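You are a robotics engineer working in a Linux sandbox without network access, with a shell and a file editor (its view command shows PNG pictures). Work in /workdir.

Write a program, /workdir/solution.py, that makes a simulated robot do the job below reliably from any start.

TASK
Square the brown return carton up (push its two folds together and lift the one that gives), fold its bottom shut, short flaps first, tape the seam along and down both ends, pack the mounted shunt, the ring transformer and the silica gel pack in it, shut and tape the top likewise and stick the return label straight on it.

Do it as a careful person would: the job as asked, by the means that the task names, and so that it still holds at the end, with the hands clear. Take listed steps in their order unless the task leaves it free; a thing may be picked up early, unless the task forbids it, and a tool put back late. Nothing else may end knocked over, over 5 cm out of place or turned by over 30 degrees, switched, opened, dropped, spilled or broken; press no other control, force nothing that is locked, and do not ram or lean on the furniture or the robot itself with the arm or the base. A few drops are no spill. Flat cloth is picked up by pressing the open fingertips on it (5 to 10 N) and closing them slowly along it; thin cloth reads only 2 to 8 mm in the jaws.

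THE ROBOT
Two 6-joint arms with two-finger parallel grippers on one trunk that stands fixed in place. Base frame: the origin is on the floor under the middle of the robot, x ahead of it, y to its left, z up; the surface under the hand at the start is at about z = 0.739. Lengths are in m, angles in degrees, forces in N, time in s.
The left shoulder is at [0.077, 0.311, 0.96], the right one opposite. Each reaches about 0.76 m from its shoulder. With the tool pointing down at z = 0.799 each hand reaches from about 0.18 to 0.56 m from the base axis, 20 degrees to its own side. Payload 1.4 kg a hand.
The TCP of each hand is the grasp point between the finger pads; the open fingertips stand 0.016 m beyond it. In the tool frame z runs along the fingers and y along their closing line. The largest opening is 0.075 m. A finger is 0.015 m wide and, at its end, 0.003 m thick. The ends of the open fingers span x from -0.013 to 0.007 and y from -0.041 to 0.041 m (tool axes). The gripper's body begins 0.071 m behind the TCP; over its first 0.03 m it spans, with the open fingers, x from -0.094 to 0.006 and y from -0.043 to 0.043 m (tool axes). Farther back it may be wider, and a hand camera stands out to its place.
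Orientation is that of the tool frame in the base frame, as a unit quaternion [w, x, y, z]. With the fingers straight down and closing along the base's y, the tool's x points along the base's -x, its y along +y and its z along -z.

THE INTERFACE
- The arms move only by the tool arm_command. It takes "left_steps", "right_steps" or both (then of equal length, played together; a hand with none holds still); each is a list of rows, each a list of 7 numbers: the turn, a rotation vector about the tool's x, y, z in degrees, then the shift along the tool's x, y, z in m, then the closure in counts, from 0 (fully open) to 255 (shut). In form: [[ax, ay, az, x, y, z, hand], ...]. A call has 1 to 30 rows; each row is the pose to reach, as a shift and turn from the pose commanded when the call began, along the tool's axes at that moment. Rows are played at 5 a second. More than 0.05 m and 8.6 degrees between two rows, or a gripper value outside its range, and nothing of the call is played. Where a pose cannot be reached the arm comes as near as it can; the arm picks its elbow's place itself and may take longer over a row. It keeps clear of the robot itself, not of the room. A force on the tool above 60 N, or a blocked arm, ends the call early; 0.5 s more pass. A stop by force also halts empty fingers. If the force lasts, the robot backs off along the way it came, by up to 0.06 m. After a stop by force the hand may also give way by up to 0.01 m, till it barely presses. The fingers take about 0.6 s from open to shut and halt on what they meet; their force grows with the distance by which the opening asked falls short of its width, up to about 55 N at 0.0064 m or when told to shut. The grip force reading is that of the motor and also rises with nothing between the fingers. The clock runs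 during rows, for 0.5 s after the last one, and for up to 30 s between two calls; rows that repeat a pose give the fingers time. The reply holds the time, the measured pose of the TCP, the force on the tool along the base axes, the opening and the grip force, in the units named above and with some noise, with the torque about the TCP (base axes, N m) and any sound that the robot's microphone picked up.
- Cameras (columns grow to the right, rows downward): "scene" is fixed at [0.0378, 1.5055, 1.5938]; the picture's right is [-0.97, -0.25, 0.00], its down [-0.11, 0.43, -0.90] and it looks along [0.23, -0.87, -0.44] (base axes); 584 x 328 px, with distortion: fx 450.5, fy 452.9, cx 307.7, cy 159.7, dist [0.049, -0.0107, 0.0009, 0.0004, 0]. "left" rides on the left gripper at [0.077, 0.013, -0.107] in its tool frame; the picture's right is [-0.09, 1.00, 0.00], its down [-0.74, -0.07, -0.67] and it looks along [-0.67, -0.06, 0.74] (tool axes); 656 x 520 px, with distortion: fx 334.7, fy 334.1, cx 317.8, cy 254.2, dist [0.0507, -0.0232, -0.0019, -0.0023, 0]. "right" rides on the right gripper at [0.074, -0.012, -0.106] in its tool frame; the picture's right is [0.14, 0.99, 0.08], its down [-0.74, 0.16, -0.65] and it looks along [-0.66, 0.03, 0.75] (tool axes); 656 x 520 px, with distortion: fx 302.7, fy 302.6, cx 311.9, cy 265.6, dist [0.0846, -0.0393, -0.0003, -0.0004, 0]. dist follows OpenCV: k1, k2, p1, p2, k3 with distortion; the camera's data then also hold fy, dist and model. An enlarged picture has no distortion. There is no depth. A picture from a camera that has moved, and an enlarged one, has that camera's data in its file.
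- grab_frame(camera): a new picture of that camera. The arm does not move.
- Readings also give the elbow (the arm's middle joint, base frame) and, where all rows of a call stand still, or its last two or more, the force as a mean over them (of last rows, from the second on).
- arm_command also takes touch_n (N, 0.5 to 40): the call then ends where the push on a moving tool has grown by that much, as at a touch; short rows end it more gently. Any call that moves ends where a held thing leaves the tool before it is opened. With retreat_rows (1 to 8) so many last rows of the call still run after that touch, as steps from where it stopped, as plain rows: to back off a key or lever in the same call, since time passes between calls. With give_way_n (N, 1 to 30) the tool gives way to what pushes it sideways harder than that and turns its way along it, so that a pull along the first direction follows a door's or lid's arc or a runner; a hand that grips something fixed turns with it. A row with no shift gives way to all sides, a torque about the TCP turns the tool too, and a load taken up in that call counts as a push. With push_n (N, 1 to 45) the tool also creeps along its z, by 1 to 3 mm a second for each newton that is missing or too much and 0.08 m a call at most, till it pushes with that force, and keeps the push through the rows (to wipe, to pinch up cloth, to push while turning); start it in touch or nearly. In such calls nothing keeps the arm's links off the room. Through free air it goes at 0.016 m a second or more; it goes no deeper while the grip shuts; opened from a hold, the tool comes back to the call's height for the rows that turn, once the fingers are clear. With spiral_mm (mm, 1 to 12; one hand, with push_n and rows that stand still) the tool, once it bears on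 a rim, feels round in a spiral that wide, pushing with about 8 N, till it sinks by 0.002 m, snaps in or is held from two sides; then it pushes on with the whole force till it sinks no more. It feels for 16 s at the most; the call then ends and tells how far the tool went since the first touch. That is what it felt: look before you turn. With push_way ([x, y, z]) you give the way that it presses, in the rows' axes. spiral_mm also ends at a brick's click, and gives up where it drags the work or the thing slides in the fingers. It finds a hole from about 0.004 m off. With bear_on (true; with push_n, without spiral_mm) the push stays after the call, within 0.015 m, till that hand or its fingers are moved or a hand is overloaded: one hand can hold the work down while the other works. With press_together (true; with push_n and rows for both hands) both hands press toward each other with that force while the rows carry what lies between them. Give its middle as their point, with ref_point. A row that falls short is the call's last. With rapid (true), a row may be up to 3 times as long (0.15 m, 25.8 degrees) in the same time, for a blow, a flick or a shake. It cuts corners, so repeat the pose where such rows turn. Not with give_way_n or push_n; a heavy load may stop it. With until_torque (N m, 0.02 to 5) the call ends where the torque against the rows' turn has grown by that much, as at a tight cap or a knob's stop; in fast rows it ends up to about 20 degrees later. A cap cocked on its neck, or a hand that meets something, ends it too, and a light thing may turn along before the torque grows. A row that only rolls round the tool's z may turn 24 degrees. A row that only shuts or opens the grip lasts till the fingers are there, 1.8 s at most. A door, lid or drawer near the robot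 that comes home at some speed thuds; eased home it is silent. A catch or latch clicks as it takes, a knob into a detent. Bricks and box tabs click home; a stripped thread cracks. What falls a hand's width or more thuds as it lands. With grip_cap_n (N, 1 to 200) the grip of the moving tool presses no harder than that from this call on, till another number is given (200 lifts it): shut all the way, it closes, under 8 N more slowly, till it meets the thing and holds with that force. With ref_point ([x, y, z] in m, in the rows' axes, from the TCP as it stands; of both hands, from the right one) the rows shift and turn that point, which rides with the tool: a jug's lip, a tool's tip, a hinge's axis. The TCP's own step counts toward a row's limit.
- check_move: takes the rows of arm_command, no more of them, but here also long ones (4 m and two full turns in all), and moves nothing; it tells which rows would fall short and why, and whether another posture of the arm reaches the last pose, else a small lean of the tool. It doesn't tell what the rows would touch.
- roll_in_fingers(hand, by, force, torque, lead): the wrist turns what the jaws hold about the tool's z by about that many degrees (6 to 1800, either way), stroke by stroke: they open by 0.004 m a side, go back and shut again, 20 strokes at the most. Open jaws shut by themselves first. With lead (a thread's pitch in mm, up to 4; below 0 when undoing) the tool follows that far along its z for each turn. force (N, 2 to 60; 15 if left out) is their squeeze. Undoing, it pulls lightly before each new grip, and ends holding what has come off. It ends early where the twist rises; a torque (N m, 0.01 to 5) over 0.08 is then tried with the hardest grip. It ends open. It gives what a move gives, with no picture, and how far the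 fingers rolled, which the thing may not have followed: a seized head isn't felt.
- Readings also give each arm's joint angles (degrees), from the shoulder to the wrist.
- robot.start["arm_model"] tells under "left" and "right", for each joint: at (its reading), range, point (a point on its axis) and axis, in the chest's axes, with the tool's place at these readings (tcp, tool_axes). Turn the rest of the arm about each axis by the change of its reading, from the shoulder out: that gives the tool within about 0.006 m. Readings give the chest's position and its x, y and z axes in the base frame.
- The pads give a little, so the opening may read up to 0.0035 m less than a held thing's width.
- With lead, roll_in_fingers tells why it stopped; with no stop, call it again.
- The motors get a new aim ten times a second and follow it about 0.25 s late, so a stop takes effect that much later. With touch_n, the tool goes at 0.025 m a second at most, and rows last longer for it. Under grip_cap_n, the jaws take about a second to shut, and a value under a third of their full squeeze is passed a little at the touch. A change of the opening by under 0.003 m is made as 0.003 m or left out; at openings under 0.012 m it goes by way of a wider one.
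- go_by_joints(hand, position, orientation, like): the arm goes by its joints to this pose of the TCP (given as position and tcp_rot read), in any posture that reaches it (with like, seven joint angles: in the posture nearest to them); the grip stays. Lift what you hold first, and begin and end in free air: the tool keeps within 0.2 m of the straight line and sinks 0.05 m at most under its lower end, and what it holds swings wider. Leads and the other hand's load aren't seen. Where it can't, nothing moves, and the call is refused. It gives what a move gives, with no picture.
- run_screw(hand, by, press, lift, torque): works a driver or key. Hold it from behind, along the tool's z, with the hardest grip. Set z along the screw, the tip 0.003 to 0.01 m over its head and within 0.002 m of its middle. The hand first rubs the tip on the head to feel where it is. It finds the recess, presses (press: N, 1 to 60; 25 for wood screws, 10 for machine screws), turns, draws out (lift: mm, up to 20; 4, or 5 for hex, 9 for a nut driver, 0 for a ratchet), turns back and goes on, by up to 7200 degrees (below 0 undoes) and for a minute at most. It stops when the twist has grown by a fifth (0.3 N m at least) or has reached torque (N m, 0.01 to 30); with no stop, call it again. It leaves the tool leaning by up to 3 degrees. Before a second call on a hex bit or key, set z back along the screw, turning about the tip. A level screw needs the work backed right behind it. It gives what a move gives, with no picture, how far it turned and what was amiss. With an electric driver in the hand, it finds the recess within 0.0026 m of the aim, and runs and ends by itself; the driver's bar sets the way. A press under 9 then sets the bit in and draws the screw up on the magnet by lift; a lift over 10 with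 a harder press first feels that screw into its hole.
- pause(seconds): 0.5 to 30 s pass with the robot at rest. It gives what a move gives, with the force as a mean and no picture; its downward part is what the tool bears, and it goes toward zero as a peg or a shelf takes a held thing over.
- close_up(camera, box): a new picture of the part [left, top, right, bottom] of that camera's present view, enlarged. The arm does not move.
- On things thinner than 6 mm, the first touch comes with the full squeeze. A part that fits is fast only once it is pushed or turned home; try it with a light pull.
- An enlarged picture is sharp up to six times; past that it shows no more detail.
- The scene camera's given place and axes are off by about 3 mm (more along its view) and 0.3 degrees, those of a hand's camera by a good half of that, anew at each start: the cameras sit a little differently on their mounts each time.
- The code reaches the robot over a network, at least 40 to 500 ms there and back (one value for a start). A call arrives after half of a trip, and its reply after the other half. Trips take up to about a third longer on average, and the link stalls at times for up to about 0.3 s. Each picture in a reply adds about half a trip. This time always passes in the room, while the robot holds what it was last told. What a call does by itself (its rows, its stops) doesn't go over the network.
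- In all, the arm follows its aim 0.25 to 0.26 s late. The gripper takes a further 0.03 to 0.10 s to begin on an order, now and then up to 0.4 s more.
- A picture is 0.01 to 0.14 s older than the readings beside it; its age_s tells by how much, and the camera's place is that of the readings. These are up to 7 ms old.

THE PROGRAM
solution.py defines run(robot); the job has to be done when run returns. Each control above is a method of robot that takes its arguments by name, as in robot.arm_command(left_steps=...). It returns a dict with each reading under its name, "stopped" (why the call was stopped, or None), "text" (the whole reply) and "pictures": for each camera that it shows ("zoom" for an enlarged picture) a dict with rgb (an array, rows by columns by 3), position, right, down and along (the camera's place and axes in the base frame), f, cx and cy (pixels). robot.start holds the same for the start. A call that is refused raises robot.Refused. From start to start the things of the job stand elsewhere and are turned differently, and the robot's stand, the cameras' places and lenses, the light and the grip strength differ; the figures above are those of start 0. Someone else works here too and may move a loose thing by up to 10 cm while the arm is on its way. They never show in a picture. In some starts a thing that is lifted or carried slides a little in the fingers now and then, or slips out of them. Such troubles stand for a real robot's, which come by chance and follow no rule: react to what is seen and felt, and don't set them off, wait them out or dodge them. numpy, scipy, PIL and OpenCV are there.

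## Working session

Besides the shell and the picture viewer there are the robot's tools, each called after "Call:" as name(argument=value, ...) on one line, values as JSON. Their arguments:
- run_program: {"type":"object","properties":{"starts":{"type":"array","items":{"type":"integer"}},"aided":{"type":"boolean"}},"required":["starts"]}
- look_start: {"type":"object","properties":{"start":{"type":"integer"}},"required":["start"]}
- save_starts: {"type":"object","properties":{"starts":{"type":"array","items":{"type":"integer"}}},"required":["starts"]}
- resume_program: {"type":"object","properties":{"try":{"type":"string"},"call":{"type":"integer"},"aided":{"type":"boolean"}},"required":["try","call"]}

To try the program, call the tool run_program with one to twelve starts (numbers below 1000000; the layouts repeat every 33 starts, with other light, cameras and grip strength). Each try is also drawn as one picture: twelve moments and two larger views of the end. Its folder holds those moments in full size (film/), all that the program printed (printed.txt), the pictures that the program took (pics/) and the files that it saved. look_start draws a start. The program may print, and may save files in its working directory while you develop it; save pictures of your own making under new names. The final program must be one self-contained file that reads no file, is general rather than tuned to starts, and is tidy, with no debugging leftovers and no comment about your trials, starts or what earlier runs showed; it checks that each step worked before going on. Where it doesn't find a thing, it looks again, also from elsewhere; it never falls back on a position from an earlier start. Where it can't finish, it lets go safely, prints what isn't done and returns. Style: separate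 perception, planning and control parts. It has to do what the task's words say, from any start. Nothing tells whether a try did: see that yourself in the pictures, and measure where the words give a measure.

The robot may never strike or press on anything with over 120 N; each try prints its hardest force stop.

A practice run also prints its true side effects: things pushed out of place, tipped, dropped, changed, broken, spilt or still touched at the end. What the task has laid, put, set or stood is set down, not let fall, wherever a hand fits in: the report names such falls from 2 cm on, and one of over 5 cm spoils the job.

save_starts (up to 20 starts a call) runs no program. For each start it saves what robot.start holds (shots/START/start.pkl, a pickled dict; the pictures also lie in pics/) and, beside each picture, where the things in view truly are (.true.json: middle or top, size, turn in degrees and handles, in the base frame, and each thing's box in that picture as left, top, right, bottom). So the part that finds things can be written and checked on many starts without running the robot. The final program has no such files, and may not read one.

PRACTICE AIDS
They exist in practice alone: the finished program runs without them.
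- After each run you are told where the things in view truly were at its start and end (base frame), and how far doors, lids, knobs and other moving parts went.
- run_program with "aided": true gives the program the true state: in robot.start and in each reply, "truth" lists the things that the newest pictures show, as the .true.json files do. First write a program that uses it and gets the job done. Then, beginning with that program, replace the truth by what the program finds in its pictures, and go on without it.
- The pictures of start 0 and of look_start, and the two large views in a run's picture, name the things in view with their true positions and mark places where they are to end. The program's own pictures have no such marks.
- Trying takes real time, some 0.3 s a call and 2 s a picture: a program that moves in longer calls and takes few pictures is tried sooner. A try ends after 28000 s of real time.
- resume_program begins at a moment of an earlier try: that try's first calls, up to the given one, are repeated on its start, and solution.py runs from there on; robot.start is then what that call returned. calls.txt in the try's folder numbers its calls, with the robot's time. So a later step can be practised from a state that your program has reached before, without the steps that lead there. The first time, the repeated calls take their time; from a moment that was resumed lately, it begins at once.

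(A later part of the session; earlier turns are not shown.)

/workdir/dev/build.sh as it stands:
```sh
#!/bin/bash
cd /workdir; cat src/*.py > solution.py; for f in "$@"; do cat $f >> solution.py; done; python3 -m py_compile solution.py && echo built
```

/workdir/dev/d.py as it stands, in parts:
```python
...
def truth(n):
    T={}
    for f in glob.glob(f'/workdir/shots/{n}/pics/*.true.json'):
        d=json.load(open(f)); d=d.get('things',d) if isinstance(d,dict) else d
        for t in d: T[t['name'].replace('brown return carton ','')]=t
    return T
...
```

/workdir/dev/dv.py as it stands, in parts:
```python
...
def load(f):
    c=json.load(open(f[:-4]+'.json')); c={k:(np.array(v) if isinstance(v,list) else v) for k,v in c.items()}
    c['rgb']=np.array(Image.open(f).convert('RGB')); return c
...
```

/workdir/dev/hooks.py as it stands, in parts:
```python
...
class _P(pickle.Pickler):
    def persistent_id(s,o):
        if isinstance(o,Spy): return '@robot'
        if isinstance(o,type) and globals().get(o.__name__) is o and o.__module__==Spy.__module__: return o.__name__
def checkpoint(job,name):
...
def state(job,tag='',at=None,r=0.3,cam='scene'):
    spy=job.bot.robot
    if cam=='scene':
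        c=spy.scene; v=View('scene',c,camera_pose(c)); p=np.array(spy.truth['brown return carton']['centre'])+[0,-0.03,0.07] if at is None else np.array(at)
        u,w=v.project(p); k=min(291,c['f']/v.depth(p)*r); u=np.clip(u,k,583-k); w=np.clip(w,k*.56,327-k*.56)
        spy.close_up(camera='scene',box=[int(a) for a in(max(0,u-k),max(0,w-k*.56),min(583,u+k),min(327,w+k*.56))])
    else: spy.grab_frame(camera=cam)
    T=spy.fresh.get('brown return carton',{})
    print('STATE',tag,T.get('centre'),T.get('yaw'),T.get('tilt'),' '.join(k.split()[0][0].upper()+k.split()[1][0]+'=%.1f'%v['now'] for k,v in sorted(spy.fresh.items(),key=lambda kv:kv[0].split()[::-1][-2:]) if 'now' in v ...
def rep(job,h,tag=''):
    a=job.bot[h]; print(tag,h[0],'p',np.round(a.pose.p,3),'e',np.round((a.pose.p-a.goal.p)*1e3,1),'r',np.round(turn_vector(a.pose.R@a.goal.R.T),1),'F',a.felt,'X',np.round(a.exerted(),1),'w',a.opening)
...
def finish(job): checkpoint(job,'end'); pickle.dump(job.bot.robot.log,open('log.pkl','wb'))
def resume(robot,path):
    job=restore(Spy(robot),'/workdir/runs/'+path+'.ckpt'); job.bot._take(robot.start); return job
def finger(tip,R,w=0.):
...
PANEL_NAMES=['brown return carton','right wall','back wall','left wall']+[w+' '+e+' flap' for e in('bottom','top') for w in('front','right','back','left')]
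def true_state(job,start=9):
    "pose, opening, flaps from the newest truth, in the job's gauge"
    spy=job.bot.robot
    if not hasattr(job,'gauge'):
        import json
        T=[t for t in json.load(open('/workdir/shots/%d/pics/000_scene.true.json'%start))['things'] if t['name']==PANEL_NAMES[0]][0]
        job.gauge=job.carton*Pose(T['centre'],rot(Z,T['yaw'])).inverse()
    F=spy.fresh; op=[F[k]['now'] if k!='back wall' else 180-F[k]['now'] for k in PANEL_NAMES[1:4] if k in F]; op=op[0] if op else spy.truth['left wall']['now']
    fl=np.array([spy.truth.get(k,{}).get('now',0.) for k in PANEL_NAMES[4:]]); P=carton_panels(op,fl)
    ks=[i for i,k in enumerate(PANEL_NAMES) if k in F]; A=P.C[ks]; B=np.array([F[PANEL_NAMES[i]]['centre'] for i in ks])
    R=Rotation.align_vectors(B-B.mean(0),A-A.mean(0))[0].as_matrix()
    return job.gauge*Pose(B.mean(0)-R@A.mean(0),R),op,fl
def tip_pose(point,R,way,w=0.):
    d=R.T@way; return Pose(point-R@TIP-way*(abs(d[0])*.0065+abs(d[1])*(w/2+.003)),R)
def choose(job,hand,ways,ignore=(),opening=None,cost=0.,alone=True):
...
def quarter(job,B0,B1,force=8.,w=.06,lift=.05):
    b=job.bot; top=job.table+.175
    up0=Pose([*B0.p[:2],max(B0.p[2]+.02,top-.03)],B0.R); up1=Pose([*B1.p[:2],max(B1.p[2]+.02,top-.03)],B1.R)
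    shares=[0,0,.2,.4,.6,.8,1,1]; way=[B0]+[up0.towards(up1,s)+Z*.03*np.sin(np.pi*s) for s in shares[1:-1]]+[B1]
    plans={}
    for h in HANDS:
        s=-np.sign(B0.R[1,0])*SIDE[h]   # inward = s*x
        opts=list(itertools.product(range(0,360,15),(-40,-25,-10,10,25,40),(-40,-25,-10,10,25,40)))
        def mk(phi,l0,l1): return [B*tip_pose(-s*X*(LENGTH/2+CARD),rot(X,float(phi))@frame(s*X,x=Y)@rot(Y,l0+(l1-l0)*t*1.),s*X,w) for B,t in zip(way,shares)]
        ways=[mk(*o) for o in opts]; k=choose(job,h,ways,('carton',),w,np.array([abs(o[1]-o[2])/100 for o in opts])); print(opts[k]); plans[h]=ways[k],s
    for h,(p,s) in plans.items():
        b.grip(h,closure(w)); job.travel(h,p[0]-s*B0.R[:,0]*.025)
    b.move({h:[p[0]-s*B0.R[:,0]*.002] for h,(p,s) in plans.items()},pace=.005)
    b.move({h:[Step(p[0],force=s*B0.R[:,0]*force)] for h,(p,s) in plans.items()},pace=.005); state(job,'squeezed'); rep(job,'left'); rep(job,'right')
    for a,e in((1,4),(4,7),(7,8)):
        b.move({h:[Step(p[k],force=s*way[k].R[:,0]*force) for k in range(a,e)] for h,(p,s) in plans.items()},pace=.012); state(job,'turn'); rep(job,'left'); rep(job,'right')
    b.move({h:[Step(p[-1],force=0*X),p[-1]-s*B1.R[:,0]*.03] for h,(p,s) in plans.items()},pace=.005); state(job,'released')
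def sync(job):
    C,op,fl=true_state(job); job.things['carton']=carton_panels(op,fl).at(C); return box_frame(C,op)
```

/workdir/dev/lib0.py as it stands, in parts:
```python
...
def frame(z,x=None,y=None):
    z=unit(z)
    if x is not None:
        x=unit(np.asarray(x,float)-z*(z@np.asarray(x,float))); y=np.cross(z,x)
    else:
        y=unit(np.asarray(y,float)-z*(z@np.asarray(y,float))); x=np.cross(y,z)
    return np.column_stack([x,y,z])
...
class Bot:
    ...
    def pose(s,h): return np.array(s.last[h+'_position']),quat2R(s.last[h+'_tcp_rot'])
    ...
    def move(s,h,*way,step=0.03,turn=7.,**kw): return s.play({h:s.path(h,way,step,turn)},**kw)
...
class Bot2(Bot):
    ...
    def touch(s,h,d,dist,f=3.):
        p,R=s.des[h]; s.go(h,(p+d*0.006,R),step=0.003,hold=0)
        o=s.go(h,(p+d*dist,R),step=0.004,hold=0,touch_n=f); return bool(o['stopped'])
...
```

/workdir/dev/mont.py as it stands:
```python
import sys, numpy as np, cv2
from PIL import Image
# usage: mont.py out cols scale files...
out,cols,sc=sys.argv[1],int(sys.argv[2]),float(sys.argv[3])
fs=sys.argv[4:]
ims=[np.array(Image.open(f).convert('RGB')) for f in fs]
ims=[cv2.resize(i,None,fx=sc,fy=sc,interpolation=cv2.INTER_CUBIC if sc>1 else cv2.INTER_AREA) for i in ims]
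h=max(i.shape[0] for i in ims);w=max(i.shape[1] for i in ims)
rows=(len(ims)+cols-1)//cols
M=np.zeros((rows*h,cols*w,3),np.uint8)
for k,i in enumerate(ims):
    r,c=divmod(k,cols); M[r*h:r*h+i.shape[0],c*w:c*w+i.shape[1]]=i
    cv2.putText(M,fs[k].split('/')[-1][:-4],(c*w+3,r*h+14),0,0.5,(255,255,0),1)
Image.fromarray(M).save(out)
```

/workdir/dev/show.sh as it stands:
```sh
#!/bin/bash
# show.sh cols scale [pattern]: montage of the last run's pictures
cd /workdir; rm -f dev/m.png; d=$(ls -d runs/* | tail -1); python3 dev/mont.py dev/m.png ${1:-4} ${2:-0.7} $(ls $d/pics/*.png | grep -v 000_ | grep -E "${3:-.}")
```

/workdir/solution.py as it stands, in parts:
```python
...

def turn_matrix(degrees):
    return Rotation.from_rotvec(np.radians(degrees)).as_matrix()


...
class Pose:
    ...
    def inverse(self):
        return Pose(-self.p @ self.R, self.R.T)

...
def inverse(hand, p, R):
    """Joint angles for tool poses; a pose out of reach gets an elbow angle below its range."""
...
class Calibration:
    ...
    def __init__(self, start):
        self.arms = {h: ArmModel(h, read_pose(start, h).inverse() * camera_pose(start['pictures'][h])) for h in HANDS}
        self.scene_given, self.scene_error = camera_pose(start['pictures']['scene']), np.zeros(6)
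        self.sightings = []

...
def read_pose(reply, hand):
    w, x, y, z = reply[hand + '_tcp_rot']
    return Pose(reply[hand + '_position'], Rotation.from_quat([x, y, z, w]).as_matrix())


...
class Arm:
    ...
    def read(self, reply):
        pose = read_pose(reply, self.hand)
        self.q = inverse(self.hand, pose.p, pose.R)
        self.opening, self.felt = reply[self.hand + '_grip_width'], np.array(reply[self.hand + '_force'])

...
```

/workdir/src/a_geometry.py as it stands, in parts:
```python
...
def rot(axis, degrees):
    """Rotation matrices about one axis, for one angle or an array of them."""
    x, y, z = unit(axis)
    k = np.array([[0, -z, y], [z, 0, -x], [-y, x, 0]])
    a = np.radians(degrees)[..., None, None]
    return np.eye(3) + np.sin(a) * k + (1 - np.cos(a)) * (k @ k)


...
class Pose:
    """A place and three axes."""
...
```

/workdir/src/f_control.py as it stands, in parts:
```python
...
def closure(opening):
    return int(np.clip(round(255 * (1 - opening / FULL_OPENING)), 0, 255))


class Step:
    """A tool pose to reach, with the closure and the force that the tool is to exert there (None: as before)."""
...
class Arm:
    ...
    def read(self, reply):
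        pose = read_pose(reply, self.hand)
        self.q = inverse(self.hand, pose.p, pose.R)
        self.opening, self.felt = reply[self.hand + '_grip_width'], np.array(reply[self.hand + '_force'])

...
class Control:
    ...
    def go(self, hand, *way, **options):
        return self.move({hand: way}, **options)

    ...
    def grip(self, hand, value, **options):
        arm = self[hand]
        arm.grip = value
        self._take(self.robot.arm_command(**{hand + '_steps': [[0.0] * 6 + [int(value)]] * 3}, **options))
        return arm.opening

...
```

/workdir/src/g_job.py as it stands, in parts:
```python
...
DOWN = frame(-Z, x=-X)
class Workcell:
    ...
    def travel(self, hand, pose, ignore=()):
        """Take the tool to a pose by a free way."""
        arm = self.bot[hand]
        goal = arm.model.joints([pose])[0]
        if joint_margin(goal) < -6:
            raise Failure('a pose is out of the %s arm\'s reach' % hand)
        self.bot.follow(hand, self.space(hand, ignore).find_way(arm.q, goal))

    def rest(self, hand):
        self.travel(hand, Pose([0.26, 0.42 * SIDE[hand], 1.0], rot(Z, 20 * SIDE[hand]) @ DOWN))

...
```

Call:
resume_program(try="runs/023_start9", call=80, aided=true)

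```text
start 9: the program crashed; ended at 262 s after 22 calls; force stops 0; side effects: ret carton back is still touched; picture: runs/025_start9/film.png
truly, at the start (base frame, m): brown return carton middle [0.489, 0.125, 0.747], turned -80.0 degrees; mounted shunt middle [0.491, 0.417, 0.76], turned -88.0 degrees; brown return carton inside top [0.441, 0.117, 0.824], turned -80.0 degrees; ring transformer middle [0.707, 0.185, 0.764], turned -98.0 degrees; silica gel pack middle [0.705, 0.329, 0.761], turned 49.0 degrees; return label middle [0.583, -0.429, 0.821], turned -127.0 degrees; brown return carton back bottom flap middle [0.423, -0.038, 0.757], turned to 0.0 degrees (shut 90.0, open 0.0); brown return carton left bottom flap middle [0.395, 0.145, 0.754], turned to 0.0 degrees (shut 90.0, open 0.0); brown return carton front bottom flap middle [0.397, 0.109, 0.747], turned to 0.0 degrees (shut 90.0, open 0.0); brown return carton back wall middle [0.515, -0.022, 0.757], turned to 178.0 degrees (shut 90.0, open 0.0); brown return carton left wall middle [0.483, 0.16, 0.754], turned to 2.0 degrees (shut 90.0, open 0.0); brown return carton left top flap middle [0.572, 0.175, 0.754], turned to 0.0 degrees (shut 90.0, open 0.0); brown return carton back top flap middle [0.608, -0.006, 0.757], turned to 0.0 degrees (shut 90.0, open 0.0); brown return carton front top flap middle [0.582, 0.142, 0.747], turned to 0.0 degrees (shut 90.0, open 0.0); red tape gun middle [0.594, -0.266, 0.775], turned -14.0 degrees
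truly, at the end (base frame, m): brown return carton middle [0.463, 0.162, 0.747], turned -81.0 degrees; mounted shunt middle [0.491, 0.417, 0.76], turned -88.0 degrees; brown return carton inside top [0.414, 0.154, 0.824], turned -81.0 degrees; ring transformer middle [0.707, 0.185, 0.764], turned -98.0 degrees; silica gel pack middle [0.705, 0.329, 0.761], turned 49.0 degrees; return label middle [0.583, -0.429, 0.821], turned -127.0 degrees; brown return carton back wall middle [0.479, 0.059, 0.858], turned to 134.5 degrees (shut 90.0, open 0.0); brown return carton right wall middle [0.489, 0.001, 0.802], turned to 45.5 degrees (shut 90.0, open 0.0); brown return carton right bottom flap middle [0.4, -0.014, 0.802], turned to 0.0 degrees (shut 90.0, open 0.0); brown return carton left wall middle [0.453, 0.22, 0.804], turned to 45.5 degrees (shut 90.0, open 0.0); brown return carton back bottom flap middle [0.387, 0.044, 0.858], turned to 0.1 degrees (shut 90.0, open 0.0); brown return carton back top flap middle [0.572, 0.074, 0.858], turned to 0.0 degrees (shut 90.0, open 0.0); brown return carton left bottom flap middle [0.364, 0.206, 0.804], turned to 0.4 degrees (shut 90.0, open 0.0); brown return carton left top flap middle [0.542, 0.235, 0.804], turned to 0.0 degrees (shut 90.0, open 0.0); brown return carton right top flap middle [0.577, 0.015, 0.801], turned to -0.0 degrees (shut 90.0, open 0.0); brown return carton front bottom flap middle [0.37, 0.147, 0.748], turned to 0.1 degrees (shut 90.0, open 0.0)
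truly, parts that move: brown return carton back bottom flap turns from 90 (shut) to 0 (open) degrees: 0 at the start, 0 to 0.1 on the way, 0.1 at the end; brown return carton left bottom flap turns from 90 (shut) to 0 (open) degrees: 0 at the start, 0 to 0.4 on the way, 0.4 at the end; brown return carton front bottom flap turns from 90 (shut) to 0 (open) degrees: 0 at the start, 0 to 0.1 on the way, 0.1 at the end; brown return carton back wall turns from 90 (shut) to 0 (open) degrees: 178 at the start, 45 to 178 on the way, 134.5 at the end; brown return carton left wall turns from 90 (shut) to 0 (open) degrees: 2 at the start, 2 to 135 on the way, 45.5 at the end; brown return carton left top flap turns from 90 (shut) to 0 (open) degrees: 0 at the start, 0 to 0 on the way, 0 at the end; brown return carton back top flap turns from 90 (shut) to 0 (open) degrees: 0 at the start, 0 to 0 on the way, 0 at the end; brown return carton front top flap turns from 90 (shut) to 0 (open) degrees: 0 at the start, 0 to 0.1 on the way, 0.1 at the end
(150, -40, -25)
CHOOSE right 60 of 864 margin 11.1 gap 0.028 [[22.0, 51.0, 113.0, -53.0, 31.0, -82.0], [8.0, 54.0, 64.0, 73.0, 19.0, -72.0]]
(330, 25, 25)
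STATE squeezed [0.491, 0.14, 0.747] -77.0 0 Bb=0.0 Fb=0.0 Lb=0.4 Rb=0.0 Bt=0.0 Lt=0.0 Rt=-0.0 Bw=90.0 Lw=90.0 Rw=90.0
 l p [0.454 0.257 0.836] e [-2.9  0.2  6.4] r [-0.1 -0.2 -0.2] F [-1.   7.5  0.1] X [ 5.2 -9.8  0.2] w 0.0602
 r p [0.512 0.005 0.824] e [-5.3  2.5 -1.8] r [-0.2  0.3  1.3] F [-0.8 -7.6  1.1] X [ 0.5  9.2 -0.4] w 0.0598
STATE turn [0.464, 0.153, 0.747] -81.0 0 Bb=0.1 Fb=0.1 Lb=0.4 Rb=0.0 Bt=0.0 Lt=0.0 Rt=-0.0 Bw=99.6 Lw=80.4 Rw=80.4
 l p [0.449 0.202 0.945] e [-10.3 -17.6  10.1] r [-1.9 -0.5 -3. ] F [-4.7 -0.7  1.2] X [-0.  -1.8  0.4] w 0.0602
 r p [ 0.474 -0.012  0.92 ] e [-21.2  27.3  -0.1] r [2.7 0.3 6.4] F [ 0.4  0.8 -2.2] X [-1.2 -2.8  3. ] w 0.0598
STATE turn [0.464, 0.153, 0.747] -81.0 0 Bb=0.1 Fb=0.1 Lb=0.4 Rb=0.0 Bt=0.0 Lt=0.0 Rt=-0.0 Bw=126.3 Lw=53.7 Rw=53.7
 l p [0.457 0.145 0.915] e [ -6.7 -15.9  11.7] r [-1.1 -0.7 -1.4] F [-5.3 -1.   1.2] X [-0.7 -1.4  1.2] w 0.0602
 r p [ 0.457 -0.078  0.907] e [-5.2 24.1  6.7] r [ 3.8 -1.4  2.5] F [-6.4  1.5  0.1] X [ 1.  -1.   2.6] w 0.0598
STATE turn [0.463, 0.162, 0.747] -81.0 0 Bb=0.1 Fb=0.1 Lb=0.4 Rb=0.0 Bt=0.0 Lt=0.0 Rt=-0.0 Bw=134.5 Lw=45.5 Rw=45.5
 l p [0.458 0.146 0.898] e [ -6.3 -14.9  15.1] r [-1.5 -1.  -1.3] F [ 0.9 -0.5  3.2] X [ 1.1 -0.8 -2.2] w 0.0602
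 r p [ 0.457 -0.078  0.887] e [-5.9 23.8  6.5] r [ 3.7 -1.1  2.3] F [-0.3  0.1  2.3] X [ 1.3 -0.5  0.9] w 0.0598
Traceback (most recent call last):
  File "solution.py", line 1055, in run
    quarter(job,B0,B1); sync(job)
    ~~~~~~~^^^^^^^^^^^
  File "solution.py", line 1042, in quarter
    b.move({h:[Step(p[-1],force=0*X),p[-1]-s*B1.R[:,0]*.03] for h,(p,s) in plans.items()},pace=.005); state(job,'released')
    ~~~~~~^^^^^^^^^^^^^^^^^^^^^^^^^^^^^^^^^^^^^^^^^^^^^^^^^^^^^^^^^^^^^^^^^^^^^^^^^^^^^^^^^^^^^^^^^^
  File "solution.py", line 799, in move
    return self._play({h: self[h].sample(way, counts) for h, way in ways.items()}, hold, **options)
                          ~~~~~~~~~~~~~~^^^^^^^^^^^^^
  File "solution.py", line 708, in sample
    raise Failure('a pose is out of the %s arm\'s reach' % self.hand)
<run_path>.Failure: a pose is out of the left arm's reach
```

```bash
cd /workdir; head -8 runs/025_start9/printed.txt; dev/show.sh 3 0.8
```

```text
STATE 146 [0.491, 0.143, 0.747] -77.0 0 Bb=0.0 Fb=-0.0 Lb=0.4 Rb=0.0 Bt=0.0 Ft=0.1 Rt=-0.0 Bw=45.0 Lw=135.0 Rw=135.0
STATE back [0.491, 0.144, 0.747] -77.0 0 Bb=0.0 Fb=-0.0 Lb=0.4 Rb=0.0 Bt=0.0 Ft=0.1 Rt=-0.0 Bw=92.5 Lw=87.5 Rw=87.5
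STATE free [0.491, 0.144, 0.747] -77.0 0 Bb=0.0 Fb=-0.0 Lb=0.4 Rb=0.0 Bt=0.0 Ft=0.1 Rt=-0.0 Bw=92.5 Lw=87.5 Rw=87.5
CHECKPOINT sq call 88 t 222.0
CHOOSE left 20 of 864 margin 1.8 gap 0.024 [[-17.0, 43.0, 138.0, -57.0, 38.0, 85.0], [-4.0, 59.0, 75.0, 83.0, 29.0, 83.0]]
(150, -40, -25)
CHOOSE right 60 of 864 margin 11.1 gap 0.028 [[22.0, 51.0, 113.0, -53.0, 31.0, -82.0], [8.0, 54.0, 64.0, 73.0, 19.0, -72.0]]
(330, 25, 25)
```

View /workdir/dev/m.png

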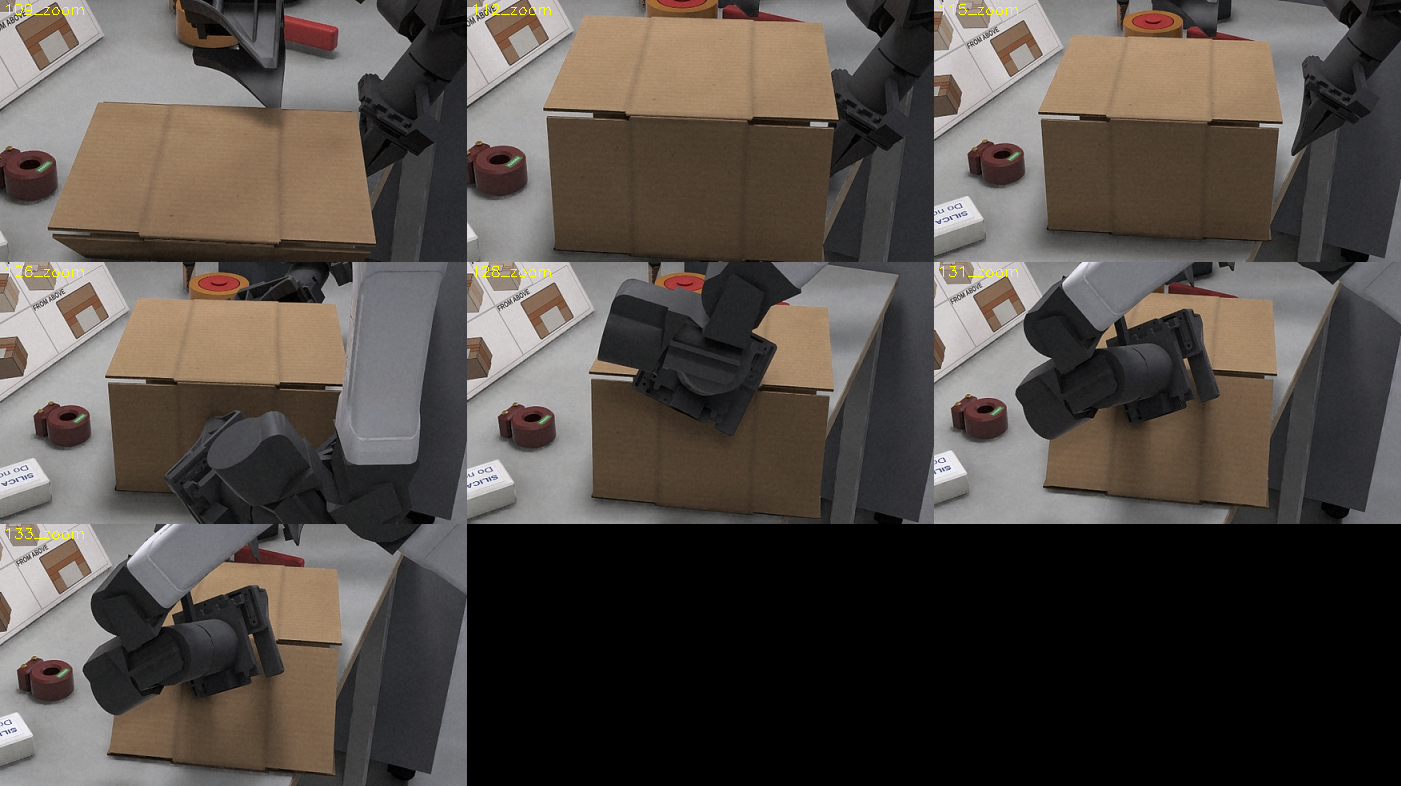

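```bash
cd /workdir
python3 - <<'EOF'
s=open('dev/hooks.py').read()
s=s.replace("""    for a,e in((1,4),(4,7),(7,8)):""","""    for dz in (.015,.035):
        b.move({h:[p[0]+Z*dz] for h,(p,s) in plans.items()},pace=.005); state(job,'lift'); rep(job,'left'); rep(job,'right')
    for a,e in((1,2),(2,3),(3,4),(4,7),(7,8)):""")
s=s.replace("p[-1]-s*B1.R[:,0]*.03]","p[-1]-s*B1.R[:,0]*.02]")
open('dev/hooks.py','w').write(s)
EOF
cat > dev/e1.py <<'EOF'
def run(robot):
    job=resume(robot,'025_start9/sq'); b=job.bot
    job.rest('left'); state(job); B0=sync(job)
    B1=Pose([.46,0.03,job.table+.1316],np.column_stack([-Y,-Z,X]))
    quarter(job,B0,B1); sync(job)
    finish(job)
EOF
dev/build.sh dev/hooks.py dev/e1.py
```

```text
built
```

Call:
resume_program(try="runs/025_start9", call=88, aided=true)

```text
start 9: the program crashed; ended at 270 s after 23 calls; force stops 0; side effects: ret carton back is still touched; picture: runs/026_start9/film.png
truly, at the start (base frame, m): brown return carton middle [0.489, 0.125, 0.747], turned -80.0 degrees; mounted shunt middle [0.491, 0.417, 0.76], turned -88.0 degrees; brown return carton inside top [0.441, 0.117, 0.824], turned -80.0 degrees; ring transformer middle [0.707, 0.185, 0.764], turned -98.0 degrees; silica gel pack middle [0.705, 0.329, 0.761], turned 49.0 degrees; return label middle [0.583, -0.429, 0.821], turned -127.0 degrees; brown return carton back bottom flap middle [0.423, -0.038, 0.757], turned to 0.0 degrees (shut 90.0, open 0.0); brown return carton left bottom flap middle [0.395, 0.145, 0.754], turned to 0.0 degrees (shut 90.0, open 0.0); brown return carton front bottom flap middle [0.397, 0.109, 0.747], turned to 0.0 degrees (shut 90.0, open 0.0); brown return carton back wall middle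 [0.515, -0.022, 0.757], turned to 178.0 degrees (shut 90.0, open 0.0); brown return carton left wall middle [0.483, 0.16, 0.754], turned to 2.0 degrees (shut 90.0, open 0.0); brown return carton left top flap middle [0.572, 0.175, 0.754], turned to 0.0 degrees (shut 90.0, open 0.0); brown return carton back top flap middle [0.608, -0.006, 0.757], turned to 0.0 degrees (shut 90.0, open 0.0); brown return carton front top flap middle [0.582, 0.142, 0.747], turned to 0.0 degrees (shut 90.0, open 0.0); red tape gun middle [0.594, -0.266, 0.775], turned -14.0 degrees
truly, at the end (base frame, m): brown return carton middle [0.46, 0.162, 0.747], turned -79.0 degrees; mounted shunt middle [0.491, 0.417, 0.76], turned -88.0 degrees; brown return carton inside top [0.412, 0.153, 0.824], turned -79.0 degrees; ring transformer middle [0.707, 0.185, 0.764], turned -98.0 degrees; silica gel pack middle [0.705, 0.329, 0.761], turned 49.0 degrees; return label middle [0.583, -0.429, 0.821], turned -127.0 degrees; brown return carton back wall middle [0.481, 0.059, 0.858], turned to 134.9 degrees (shut 90.0, open 0.0); brown return carton right bottom flap middle [0.404, -0.016, 0.801], turned to 0.0 degrees (shut 90.0, open 0.0); brown return carton right wall middle [0.492, 0.001, 0.801], turned to 45.1 degrees (shut 90.0, open 0.0); brown return carton left wall middle [0.449, 0.22, 0.804], turned to 45.1 degrees (shut 90.0, open 0.0); brown return carton back bottom flap middle [0.389, 0.04, 0.858], turned to 0.0 degrees (shut 90.0, open 0.0); brown return carton back top flap middle [0.573, 0.077, 0.858], turned to 0.0 degrees (shut 90.0, open 0.0); brown return carton left bottom flap middle [0.361, 0.202, 0.804], turned to 0.4 degrees (shut 90.0, open 0.0); brown return carton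 left top flap middle [0.537, 0.237, 0.804], turned to 0.0 degrees (shut 90.0, open 0.0); brown return carton right top flap middle [0.58, 0.019, 0.801], turned to -0.0 degrees (shut 90.0, open 0.0); brown return carton front bottom flap middle [0.368, 0.144, 0.747], turned to 0.0 degrees (shut 90.0, open 0.0)
truly, parts that move: brown return carton back bottom flap turns from 90 (shut) to 0 (open) degrees: 0 at the start, 0 to 0 on the way, 0 at the end; brown return carton left bottom flap turns from 90 (shut) to 0 (open) degrees: 0 at the start, 0 to 0.4 on the way, 0.4 at the end; brown return carton front bottom flap turns from 90 (shut) to 0 (open) degrees: 0 at the start, 0 to 0.1 on the way, 0 at the end; brown return carton back wall turns from 90 (shut) to 0 (open) degrees: 178 at the start, 45 to 178 on the way, 134.9 at the end; brown return carton left wall turns from 90 (shut) to 0 (open) degrees: 2 at the start, 2 to 135 on the way, 45.1 at the end; brown return carton left top flap turns from 90 (shut) to 0 (open) degrees: 0 at the start, 0 to 0 on the way, 0 at the end; brown return carton back top flap turns from 90 (shut) to 0 (open) degrees: 0 at the start, 0 to 0 on the way, 0 at the end; brown return carton front top flap turns from 90 (shut) to 0 (open) degrees: 0 at the start, 0 to 0.2 on the way, 0.2 at the end
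-3.2] X [ 1.6 -6.   0.3] w 0.0602
 r p [0.51  0.011 0.892] e [-6.7  8.  -0.1] r [ 0.3 -0.8  2. ] F [ 4.1 -3.9 -2.2] X [-2.2  4.4 -0.4] w 0.0598
STATE turn [0.469, 0.151, 0.788] -75.0 22 Bb=0.0 Fb=0.1 Lb=0.4 Rb=0.0 Bt=0.0 Ft=0.2 Lt=0.0 Rt=-0.0 Bw=124.5 Lw=55.5 Rw=55.5
 l p [0.45  0.226 0.927] e [ -7.8 -12.5   7.5] r [-0.7 -0.5 -2.4] F [ 0.6  2.  -4.1] X [ 0.8 -4.   0.1] w 0.0602
 r p [0.489 0.    0.909] e [-16.7  19.1   0.3] r [ 1.3 -0.4  5.1] F [ 0.3 -0.5 -4.4] X [-2.2  0.   2.1] w 0.0598
STATE turn [0.463, 0.148, 0.747] -79.0 0 Bb=0.0 Fb=0.0 Lb=0.4 Rb=0.0 Bt=0.0 Lt=0.0 Rt=-0.0 Bw=98.9 Lw=81.1 Rw=81.1
 l p [0.449 0.202 0.944] e [-10.5 -17.6   8.8] r [-2.  -0.2 -2.9] F [-4.2 -2.1  0.4] X [ 0.  -1.8  0.4] w 0.0602
 r p [ 0.475 -0.012  0.925] e [-20.3  27.5   4.9] r [2.9 0.  6.6] F [-2.2  0.9 -2.4] X [-0.5 -2.   2.7] w 0.0598
STATE turn [0.463, 0.148, 0.747] -79.0 0 Bb=0.0 Fb=0.0 Lb=0.4 Rb=0.0 Bt=0.0 Lt=0.0 Rt=-0.0 Bw=125.7 Lw=54.3 Rw=54.3
 l p [0.458 0.145 0.914] e [ -6.  -15.8  11.4] r [-1.1 -1.  -1.4] F [-4.  -0.6  1.6] X [-0.8 -1.4  1.2] w 0.0602
 r p [ 0.456 -0.079  0.908] e [-6.8 23.2  7.6] r [ 3.7 -0.9  2.4] F [-8.6  1.7  0.4] X [ 1.5 -0.5  2.2] w 0.0598
STATE turn [0.46, 0.162, 0.747] -79.0 0 Bb=0.0 Fb=0.0 Lb=0.4 Rb=0.0 Bt=0.0 Lt=0.0 Rt=-0.0 Bw=134.9 Lw=45.1 Rw=45.1
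 l p [0.458 0.145 0.897] e [ -5.9 -15.4  14.2] r [-1.2 -0.6 -1. ] F [ 0.7 -0.9  3.5] X [ 0.4 -0.2 -1.5] w 0.0602
 r p [ 0.458 -0.078  0.888] e [-5.2 23.8  7.1] r [ 3.6 -1.1  2.2] F [ 0.5 -0.5  1.8] X [ 1.1 -0.5  0.9] w 0.0598
Traceback (most recent call last):
  File "solution.py", line 1051, in run
    quarter(job,B0,B1); sync(job)
    ~~~~~~~^^^^^^^^^^^
  File "solution.py", line 1044, in quarter
    b.move({h:[Step(p[-1],force=0*X),p[-1]-s*B1.R[:,0]*.02] for h,(p,s) in plans.items()},pace=.005); state(job,'released')
    ~~~~~~^^^^^^^^^^^^^^^^^^^^^^^^^^^^^^^^^^^^^^^^^^^^^^^^^^^^^^^^^^^^^^^^^^^^^^^^^^^^^^^^^^^^^^^^^^
  File "solution.py", line 799, in move
    return self._play({h: self[h].sample(way, counts) for h, way in ways.items()}, hold, **options)
                          ~~~~~~~~~~~~~~^^^^^^^^^^^^^
  File "solution.py", line 708, in sample
    raise Failure('a pose is out of the %s arm\'s reach' % self.hand)
<run_path>.Failure: a pose is out of the left arm's reach
```

```bash
cd /workdir; sed -n 6,18p runs/026_start9/printed.txt; dev/show.sh 4 0.6
```

```text
STATE squeezed [0.491, 0.14, 0.747] -77.0 0 Bb=0.0 Fb=0.0 Lb=0.4 Rb=0.0 Bt=0.0 Lt=0.0 Rt=-0.0 Bw=90.1 Lw=89.9 Rw=89.9
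 l p [0.454 0.257 0.836] e [-3.2  0.4  6.5] r [-0.1 -0.3 -0.1] F [-2.4  6.9 -0.1] X [  5.1 -10.   -0.3] w 0.0602
 r p [0.511 0.005 0.824] e [-5.7  2.6 -1.9] r [-0.2 -0.2  1.5] F [ 1.1 -8.   0.3] X [ 0.4  9.2 -0.8] w 0.0598
STATE lift [0.489, 0.139, 0.75] -77.0 1 Bb=0.0 Fb=0.0 Lb=0.4 Rb=0.0 Bt=0.0 Lt=0.0 Rt=-0.0 Bw=91.4 Lw=88.6 Rw=88.6
 l p [0.452 0.257 0.849] e [-5.3 -0.5  4.9] r [-0.3  0.2 -0.1] F [ 0.8  8.4 -3.9] X [ 3.7 -9.6 -1. ] w 0.0602
 r p [0.51  0.004 0.831] e [ -6.9   1.6 -10.5] r [-0.7  0.8  1.5] F [ 6.3 -4.5 -4. ] X [-1.1  7.  -0.1] w 0.0595
STATE lift [0.49, 0.14, 0.762] -76.0 8 Bb=0.0 Fb=0.0 Lb=0.4 Rb=0.0 Bt=0.0 Ft=0.2 Lt=0.0 Rt=-0.0 Bw=98.9 Lw=81.1 Rw=81.1
 l p [0.452 0.255 0.87 ] e [-4.6 -2.1  5.5] r [-0.1 -0.1 -0.5] F [ 0.4  6.5 -3.6] X [ 2.9 -8.4 -0.4] w 0.0602
 r p [0.512 0.005 0.855] e [-5.1  2.5 -6.4] r [-0.3  0.6  1.4] F [ 3.6 -5.1 -3.7] X [-1.1  7.1 -0.2] w 0.0598
STATE turn [0.487, 0.143, 0.781] -75.0 18 Bb=0.0 Fb=0.0 Lb=0.4 Rb=0.0 Bt=0.0 Ft=0.2 Lt=0.0 Rt=-0.0 Bw=110.2 Lw=69.8 Rw=69.8
 l p [0.452 0.251 0.902] e [-4.6 -5.9  7.1] r [-0.  -0.5 -1. ] F [ 0.6  4.2 -3.2] X [ 1.6 -6.   0.3] w 0.0602
 r p [0.51  0.011 0.892] e [-6.7  8.  -0.1] r [ 0.3 -0.8  2. ] F [ 4.1 -3.9 -2.2] X [-2.2  4.4 -0.4] w 0.0598
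STATE turn [0.469, 0.151, 0.788] -75.0 22 Bb=0.0 Fb=0.1 Lb=0.4 Rb=0.0 Bt=0.0 Ft=0.2 Lt=0.0 Rt=-0.0 Bw=124.5 Lw=55.5 Rw=55.5
```

View /workdir/dev/m.png

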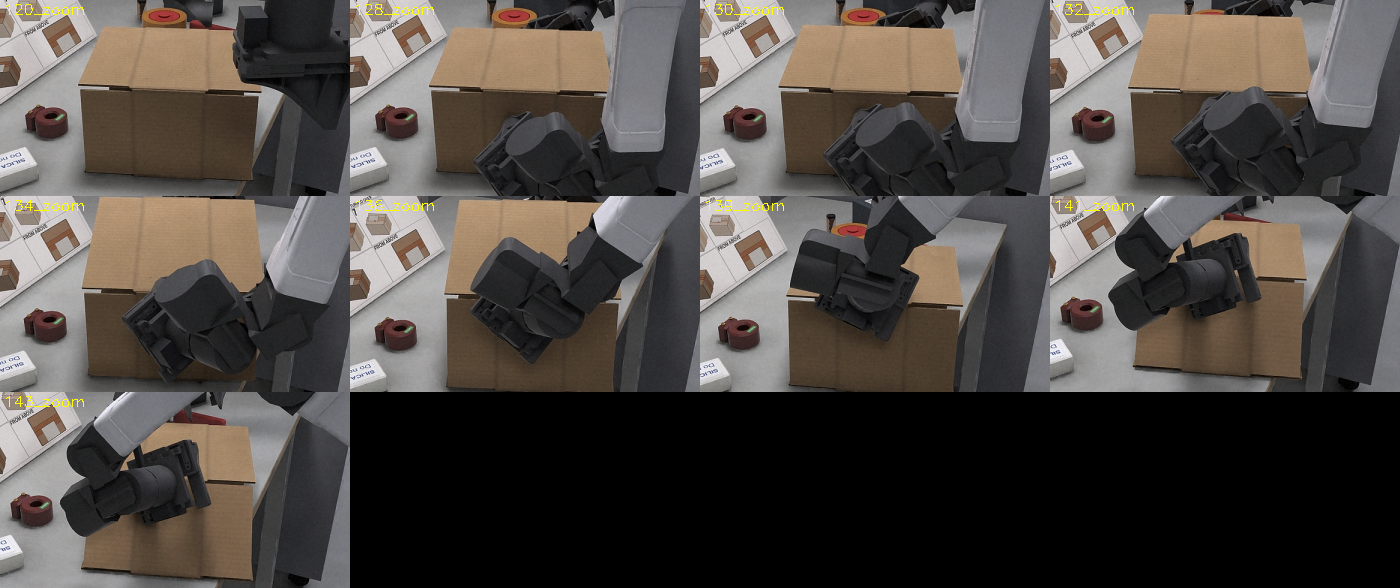

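```bash
cd /workdir; cat > dev/e1.py <<'EOF'
def run(robot):
    job=resume(robot,'019_start9/cal'); b=job.bot; C=job.carton; ex,ey=C.R[:,0],C.R[:,1]; h='left'; a=b[h]; s=1
    for w,ly,lx in((.05,-38,0),(.05,-15,0),(.05,0,0),(.05,15,0),(.05,30,0),(0,0,30),(0,-25,0)):
        R=frame(-Z,x=ex)@rot(Y,float(ly))@rot(X,float(lx))
        if R[:,2]@ey<-.1: R=R@rot(X,-2.*lx)
        P=tip_pose(C([-.03,0,.009]),R,-Z,w); b.grip(h,closure(w))
        job.travel(h,P+Z*.025); b.touch(h,-Z,.04); P=a.pose; a.bearing=True
        b.go(h,Step(P,force=-8*Z)); state(job,(w,ly,lx),cam=h); p0=a.pose.p; c0=np.array(b.robot.truth[PANEL_NAMES[0]]['centre'])
        b.go(h,P+s*ey*.03,pace=.005); rep(job,h); b.robot.grab_frame(camera=h); print('   moved',a.pose.p-p0,b.robot.truth[PANEL_NAMES[0]]['centre']-c0); s=-s
        P=a.pose; b.go(h,Step(P,force=0*Z)); a.bearing=False; b.go(h,P+Z*.03)
    finish(job)
EOF
dev/build.sh dev/hooks.py dev/e1.py
```

```text
built
```

Call:
resume_program(try="runs/019_start9", call=38, aided=true)

```text
start 9: the program crashed; ended at 109 s after 1 calls; force stops 0; side effects: none; picture: runs/027_start9/film.png
truly, at the start (base frame, m): brown return carton middle [0.489, 0.125, 0.747], turned -80.0 degrees; mounted shunt middle [0.491, 0.417, 0.76], turned -88.0 degrees; brown return carton inside top [0.441, 0.117, 0.824], turned -80.0 degrees; ring transformer middle [0.707, 0.185, 0.764], turned -98.0 degrees; silica gel pack middle [0.705, 0.329, 0.761], turned 49.0 degrees; return label middle [0.583, -0.429, 0.821], turned -127.0 degrees; brown return carton back bottom flap middle [0.423, -0.038, 0.757], turned to 0.0 degrees (shut 90.0, open 0.0); brown return carton left bottom flap middle [0.395, 0.145, 0.754], turned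 to 0.0 degrees (shut 90.0, open 0.0); brown return carton front bottom flap middle [0.397, 0.109, 0.747], turned to 0.0 degrees (shut 90.0, open 0.0); brown return carton back wall middle [0.515, -0.022, 0.757], turned to 178.0 degrees (shut 90.0, open 0.0); brown return carton left wall middle [0.483, 0.16, 0.754], turned to 2.0 degrees (shut 90.0, open 0.0); brown return carton left top flap middle [0.572, 0.175, 0.754], turned to 0.0 degrees (shut 90.0, open 0.0); brown return carton back top flap middle [0.608, -0.006, 0.757], turned to 0.0 degrees (shut 90.0, open 0.0); brown return carton front top flap middle [0.582, 0.142, 0.747], turned to 0.0 degrees (shut 90.0, open 0.0); red tape gun middle [0.594, -0.266, 0.775], turned -14.0 degrees
truly, at the end (base frame, m): brown return carton middle [0.489, 0.125, 0.747], turned -80.0 degrees; mounted shunt middle [0.491, 0.417, 0.76], turned -88.0 degrees; brown return carton inside top [0.441, 0.117, 0.824], turned -80.0 degrees; ring transformer middle [0.707, 0.185, 0.764], turned -98.0 degrees; silica gel pack middle [0.705, 0.329, 0.761], turned 49.0 degrees; return label middle [0.583, -0.429, 0.821], turned -127.0 degrees; brown return carton left bottom flap middle [0.395, 0.145, 0.754], turned to 0.0 degrees (shut 90.0, open 0.0); label feeder middle [0.603, -0.445, 0.783], turned -127.0 degrees; brown return carton left wall middle [0.483, 0.16, 0.754], turned to 2.0 degrees (shut 90.0, open 0.0); brown return carton front bottom flap middle [0.397, 0.109, 0.747], turned to 0.0 degrees (shut 90.0, open 0.0); red tape gun middle [0.594, -0.266, 0.775], turned -14.0 degrees
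truly, parts that move: brown return carton back bottom flap turns from 90 (shut) to 0 (open) degrees: 0 at the start, 0 to 0 on the way, 0 at the end; brown return carton left bottom flap turns from 90 (shut) to 0 (open) degrees: 0 at the start, 0 to 0 on the way, 0 at the end; brown return carton front bottom flap turns from 90 (shut) to 0 (open) degrees: 0 at the start, 0 to 0 on the way, 0 at the end; brown return carton back wall turns from 90 (shut) to 0 (open) degrees: 178 at the start, 178 to 178 on the way, 178 at the end; brown return carton left wall turns from 90 (shut) to 0 (open) degrees: 2 at the start, 2 to 2 on the way, 2 at the end; brown return carton left top flap turns from 90 (shut) to 0 (open) degrees: 0 at the start, 0 to 0 on the way, 0 at the end; brown return carton back top flap turns from 90 (shut) to 0 (open) degrees: 0 at the start, 0 to 0 on the way, 0 at the end; brown return carton front top flap turns from 90 (shut) to 0 (open) degrees: 0 at the start, 0 to 0 on the way, 0 at the end
Traceback (most recent call last):
  File "solution.py", line 1053, in run
    job.travel(h,P+Z*.025); b.touch(h,-Z,.04); P=a.pose; a.bearing=True
    ~~~~~~~~~~^^^^^^^^^^^^
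  File "solution.py", line 901, in travel
    raise Failure('a pose is out of the %s arm\'s reach' % hand)
<run_path>.Failure: a pose is out of the left arm's reach
```

```bash
cd /workdir; cat > dev/dry.py <<'EOF'
# kinematic dry run of solution.py (checks reach and python errors only)
import sys,re,os,pickle,traceback,io,contextlib,numpy as np
src=open('/workdir/solution.py').read(); G={'__name__':'sol'}; exec(compile(src,'solution.py','exec'),G); Pose=G['Pose']; Rotation=G['Rotation']
m=re.findall(r"resume\(robot,'(\d+_start(\d+)/\w+)'",src); n=int(m[-1][1]) if m else int(sys.argv[1])
os.makedirs('/tmp/dry',exist_ok=True); os.chdir('/tmp/dry')
class R:
    class Refused(Exception): pass
    def __init__(s):
        s.s0=pickle.load(open('/workdir/shots/%d/start.pkl'%(n%33),'rb')); s.start=s.s0; s.t=0
        s.p={h:G['read_pose'](s.s0,h) for h in G['HANDS']}; s.w={h:.075 for h in s.p}; s.truth=[]
        if m:
            job=G['restore'](G['Spy'](s),'/workdir/runs/'+m[-1][0]+'.ckpt'); s.p={h:job.bot[h].told for h in s.p}; s.truth=list(job.bot.robot.truth.values()); s.w={h:job.bot[h].opening for h in s.p}
        s.start=s.reply(s.s0['pictures'])
    def reply(s,pics={},stopped=None):
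        o={'stopped':stopped,'time':s.t,'text':'','pictures':{},'truth':s.truth}
        for h,p in s.p.items():
            q=Rotation.from_matrix(p.R).as_quat(); o.update({h+'_position':p.p,h+'_tcp_rot':q[[3,0,1,2]],h+'_force':[0,0,0],h+'_moment':[0,0,0],h+'_grip_width':s.w[h],h+'_grip_force':0})
        for c in pics:
            P=dict(s.s0['pictures'][c])
            if c!='scene':
                T=s.p[c]*G['read_pose'](s.s0,c).inverse()*G['camera_pose'](P); P.update(position=T.p,right=T.R[:,0],down=T.R[:,1],along=T.R[:,2])
            o['pictures'][c]=P
        return o
    def arm_command(s,**k):
        for h in s.p:
            if h+'_steps' in k:
                rows=k[h+'_steps']; i=len(rows)*2//3 if 'touch_n' in k else len(rows)-1; r=rows[i]; s.p[h]=s.p[h]*Pose(r[3:6],G['turn_matrix'](r[:3])); s.w[h]=.075*(1-r[6]/255)
        s.t+=len(rows)*.2+.8; return s.reply(stopped='stopped in row %d as was asked'%(i+1) if 'touch_n' in k else None)
    def pause(s,seconds): return s.reply()
    def grab_frame(s,camera): return s.reply([camera])
    def close_up(s,camera,box): o=s.reply([camera]); o['pictures']['zoom']=o['pictures'][camera]; return o
out=io.StringIO()
try:
    r=R()
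    with contextlib.redirect_stdout(out): G['run'](r)
    end='DRY OK t=%.0f'%r.t
except Exception: end=''.join(l for l in traceback.format_exc().splitlines(True)[3:] if '~~' not in l and '^^' not in l)[-900:]
print('\n'.join(l[:170] for l in out.getvalue().splitlines() if l.startswith(('CHOOSE','DBG')))); print(end)
EOF
cat > dev/b.sh <<'EOF'
#!/bin/bash
cd /workdir; dev/build.sh dev/hooks.py dev/e1.py >/dev/null && python3 dev/dry.py $1
EOF
chmod +x dev/b.sh
cat > dev/e1.py <<'EOF'
def run(robot):
    job=resume(robot,'019_start9/cal'); b=job.bot; C=job.carton; ex,ey=C.R[:,0],C.R[:,1]; h='left'; a=b[h]; s=1
    for w,ly,lx in((.05,-38,0),(.05,-15,0),(.05,0,0),(.05,15,0),(.05,30,0),(0,0,30),(0,-25,0)):
        R=frame(-Z,x=-ex)@rot(Y,float(ly))@rot(X,float(lx))
        if R[:,2]@ey<-.1: R=R@rot(X,-2.*lx)
        P=tip_pose(C([-.03,0,.009]),R,-Z,w); b.grip(h,closure(w))
        job.travel(h,P+Z*.025); b.touch(h,-Z,.04); P=a.pose; a.bearing=True
        b.go(h,Step(P,force=-8*Z)); b.robot.grab_frame(camera=h); p0=a.pose.p; c0=np.array(b.robot.truth[PANEL_NAMES[3]]['centre'])
        b.go(h,P+s*ey*.03,pace=.005); rep(job,h); b.robot.grab_frame(camera=h); print(w,ly,lx,'moved',a.pose.p-p0,b.robot.truth[PANEL_NAMES[3]]['centre']-c0); s=-s
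        P=a.pose; b.go(h,Step(P,force=0*Z)); a.bearing=False; b.go(h,P+Z*.03)
    finish(job)
EOF
dev/b.sh
```

```text
  File "solution.py", line 1053, in run
    job.travel(h,P+Z*.025); b.touch(h,-Z,.04); P=a.pose; a.bearing=True
  File "solution.py", line 901, in travel
    raise Failure('a pose is out of the %s arm\'s reach' % hand)
sol.Failure: a pose is out of the left arm's reach
```

```bash
cd /workdir; cat > dev/e1.py <<'EOF'
def run(robot):
    job=resume(robot,'019_start9/cal'); b=job.bot; C=job.carton; ex,ey=C.R[:,0],C.R[:,1]; h='left'; a=b[h]; s=1
    for w,ly,lx in ((.05,-38,0),(.05,-15,0),(.05,0,0),(.05,15,0),(.05,30,0),(0,0,30),(0,-25,0)):
        ways=[[tip_pose(C([-.03,0,z]),rot(Z,float(y))@DOWN@rot(Y,float(ly))@rot(X,float(lx)),-Z,w) for z in (.009,.04)] for y in range(0,360,15)]
        P=ways[choose(job,h,ways,('carton','table'))][0]; b.grip(h,closure(w))
        job.travel(h,P+Z*.025); b.touch(h,-Z,.04); P=a.pose; a.bearing=True
        b.go(h,Step(P,force=-8*Z)); b.robot.grab_frame(camera=h); p0=a.pose.p; c0=np.array(b.robot.truth[PANEL_NAMES[3]]['centre'])
        b.go(h,P+s*ey*.03,pace=.005); rep(job,h); b.robot.grab_frame(camera=h); print(w,ly,lx,'moved',a.pose.p-p0,b.robot.truth[PANEL_NAMES[3]]['centre']-c0); s=-s
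        P=a.pose; b.go(h,Step(P,force=0*Z)); a.bearing=False; b.go(h,P+Z*.03)
    finish(job)
EOF
dev/b.sh
```

```text
CHOOSE left 14 of 24 margin 53.9 gap 0.128 [[24.0, 35.0, 117.0, -7.0, 107.0, 19.0], [24.0, 30.0, 116.0, -1.0, 107.0, 19.0]]
CHOOSE left 16 of 24 margin 50.1 gap 0.111 [[20.0, 47.0, 87.0, 33.0, 97.0, 20.0], [20.0, 43.0, 85.0, 38.0, 97.0, 20.0]]
CHOOSE left 17 of 24 margin 23.2 gap 0.066 [[18.0, 62.0, 59.0, 60.0, 92.0, 18.0], [18.0, 59.0, 57.0, 65.0, 92.0, 18.0]]
CHOOSE left 11 of 24 margin 23.0 gap 0.063 [[10.0, 61.0, 65.0, 60.0, 78.0, 69.0], [10.0, 58.0, 63.0, 65.0, 78.0, 69.0]]
CHOOSE left 8 of 24 margin 29.7 gap 0.073 [[4.0, 60.0, 73.0, 54.0, 63.0, 77.0], [4.0, 57.0, 72.0, 58.0, 63.0, 77.0]]
CHOOSE left 8 of 24 margin 37.8 gap 0.064 [[8.0, 58.0, 73.0, 46.0, 63.0, 9.0], [8.0, 54.0, 72.0, 50.0, 63.0, 9.0]]
CHOOSE left 15 of 24 margin 54.4 gap 0.121 [[22.0, 40.0, 102.0, 16.0, 101.0, 20.0], [22.0, 36.0, 100.0, 21.0, 101.0, 20.0]]
DRY OK t=112
```

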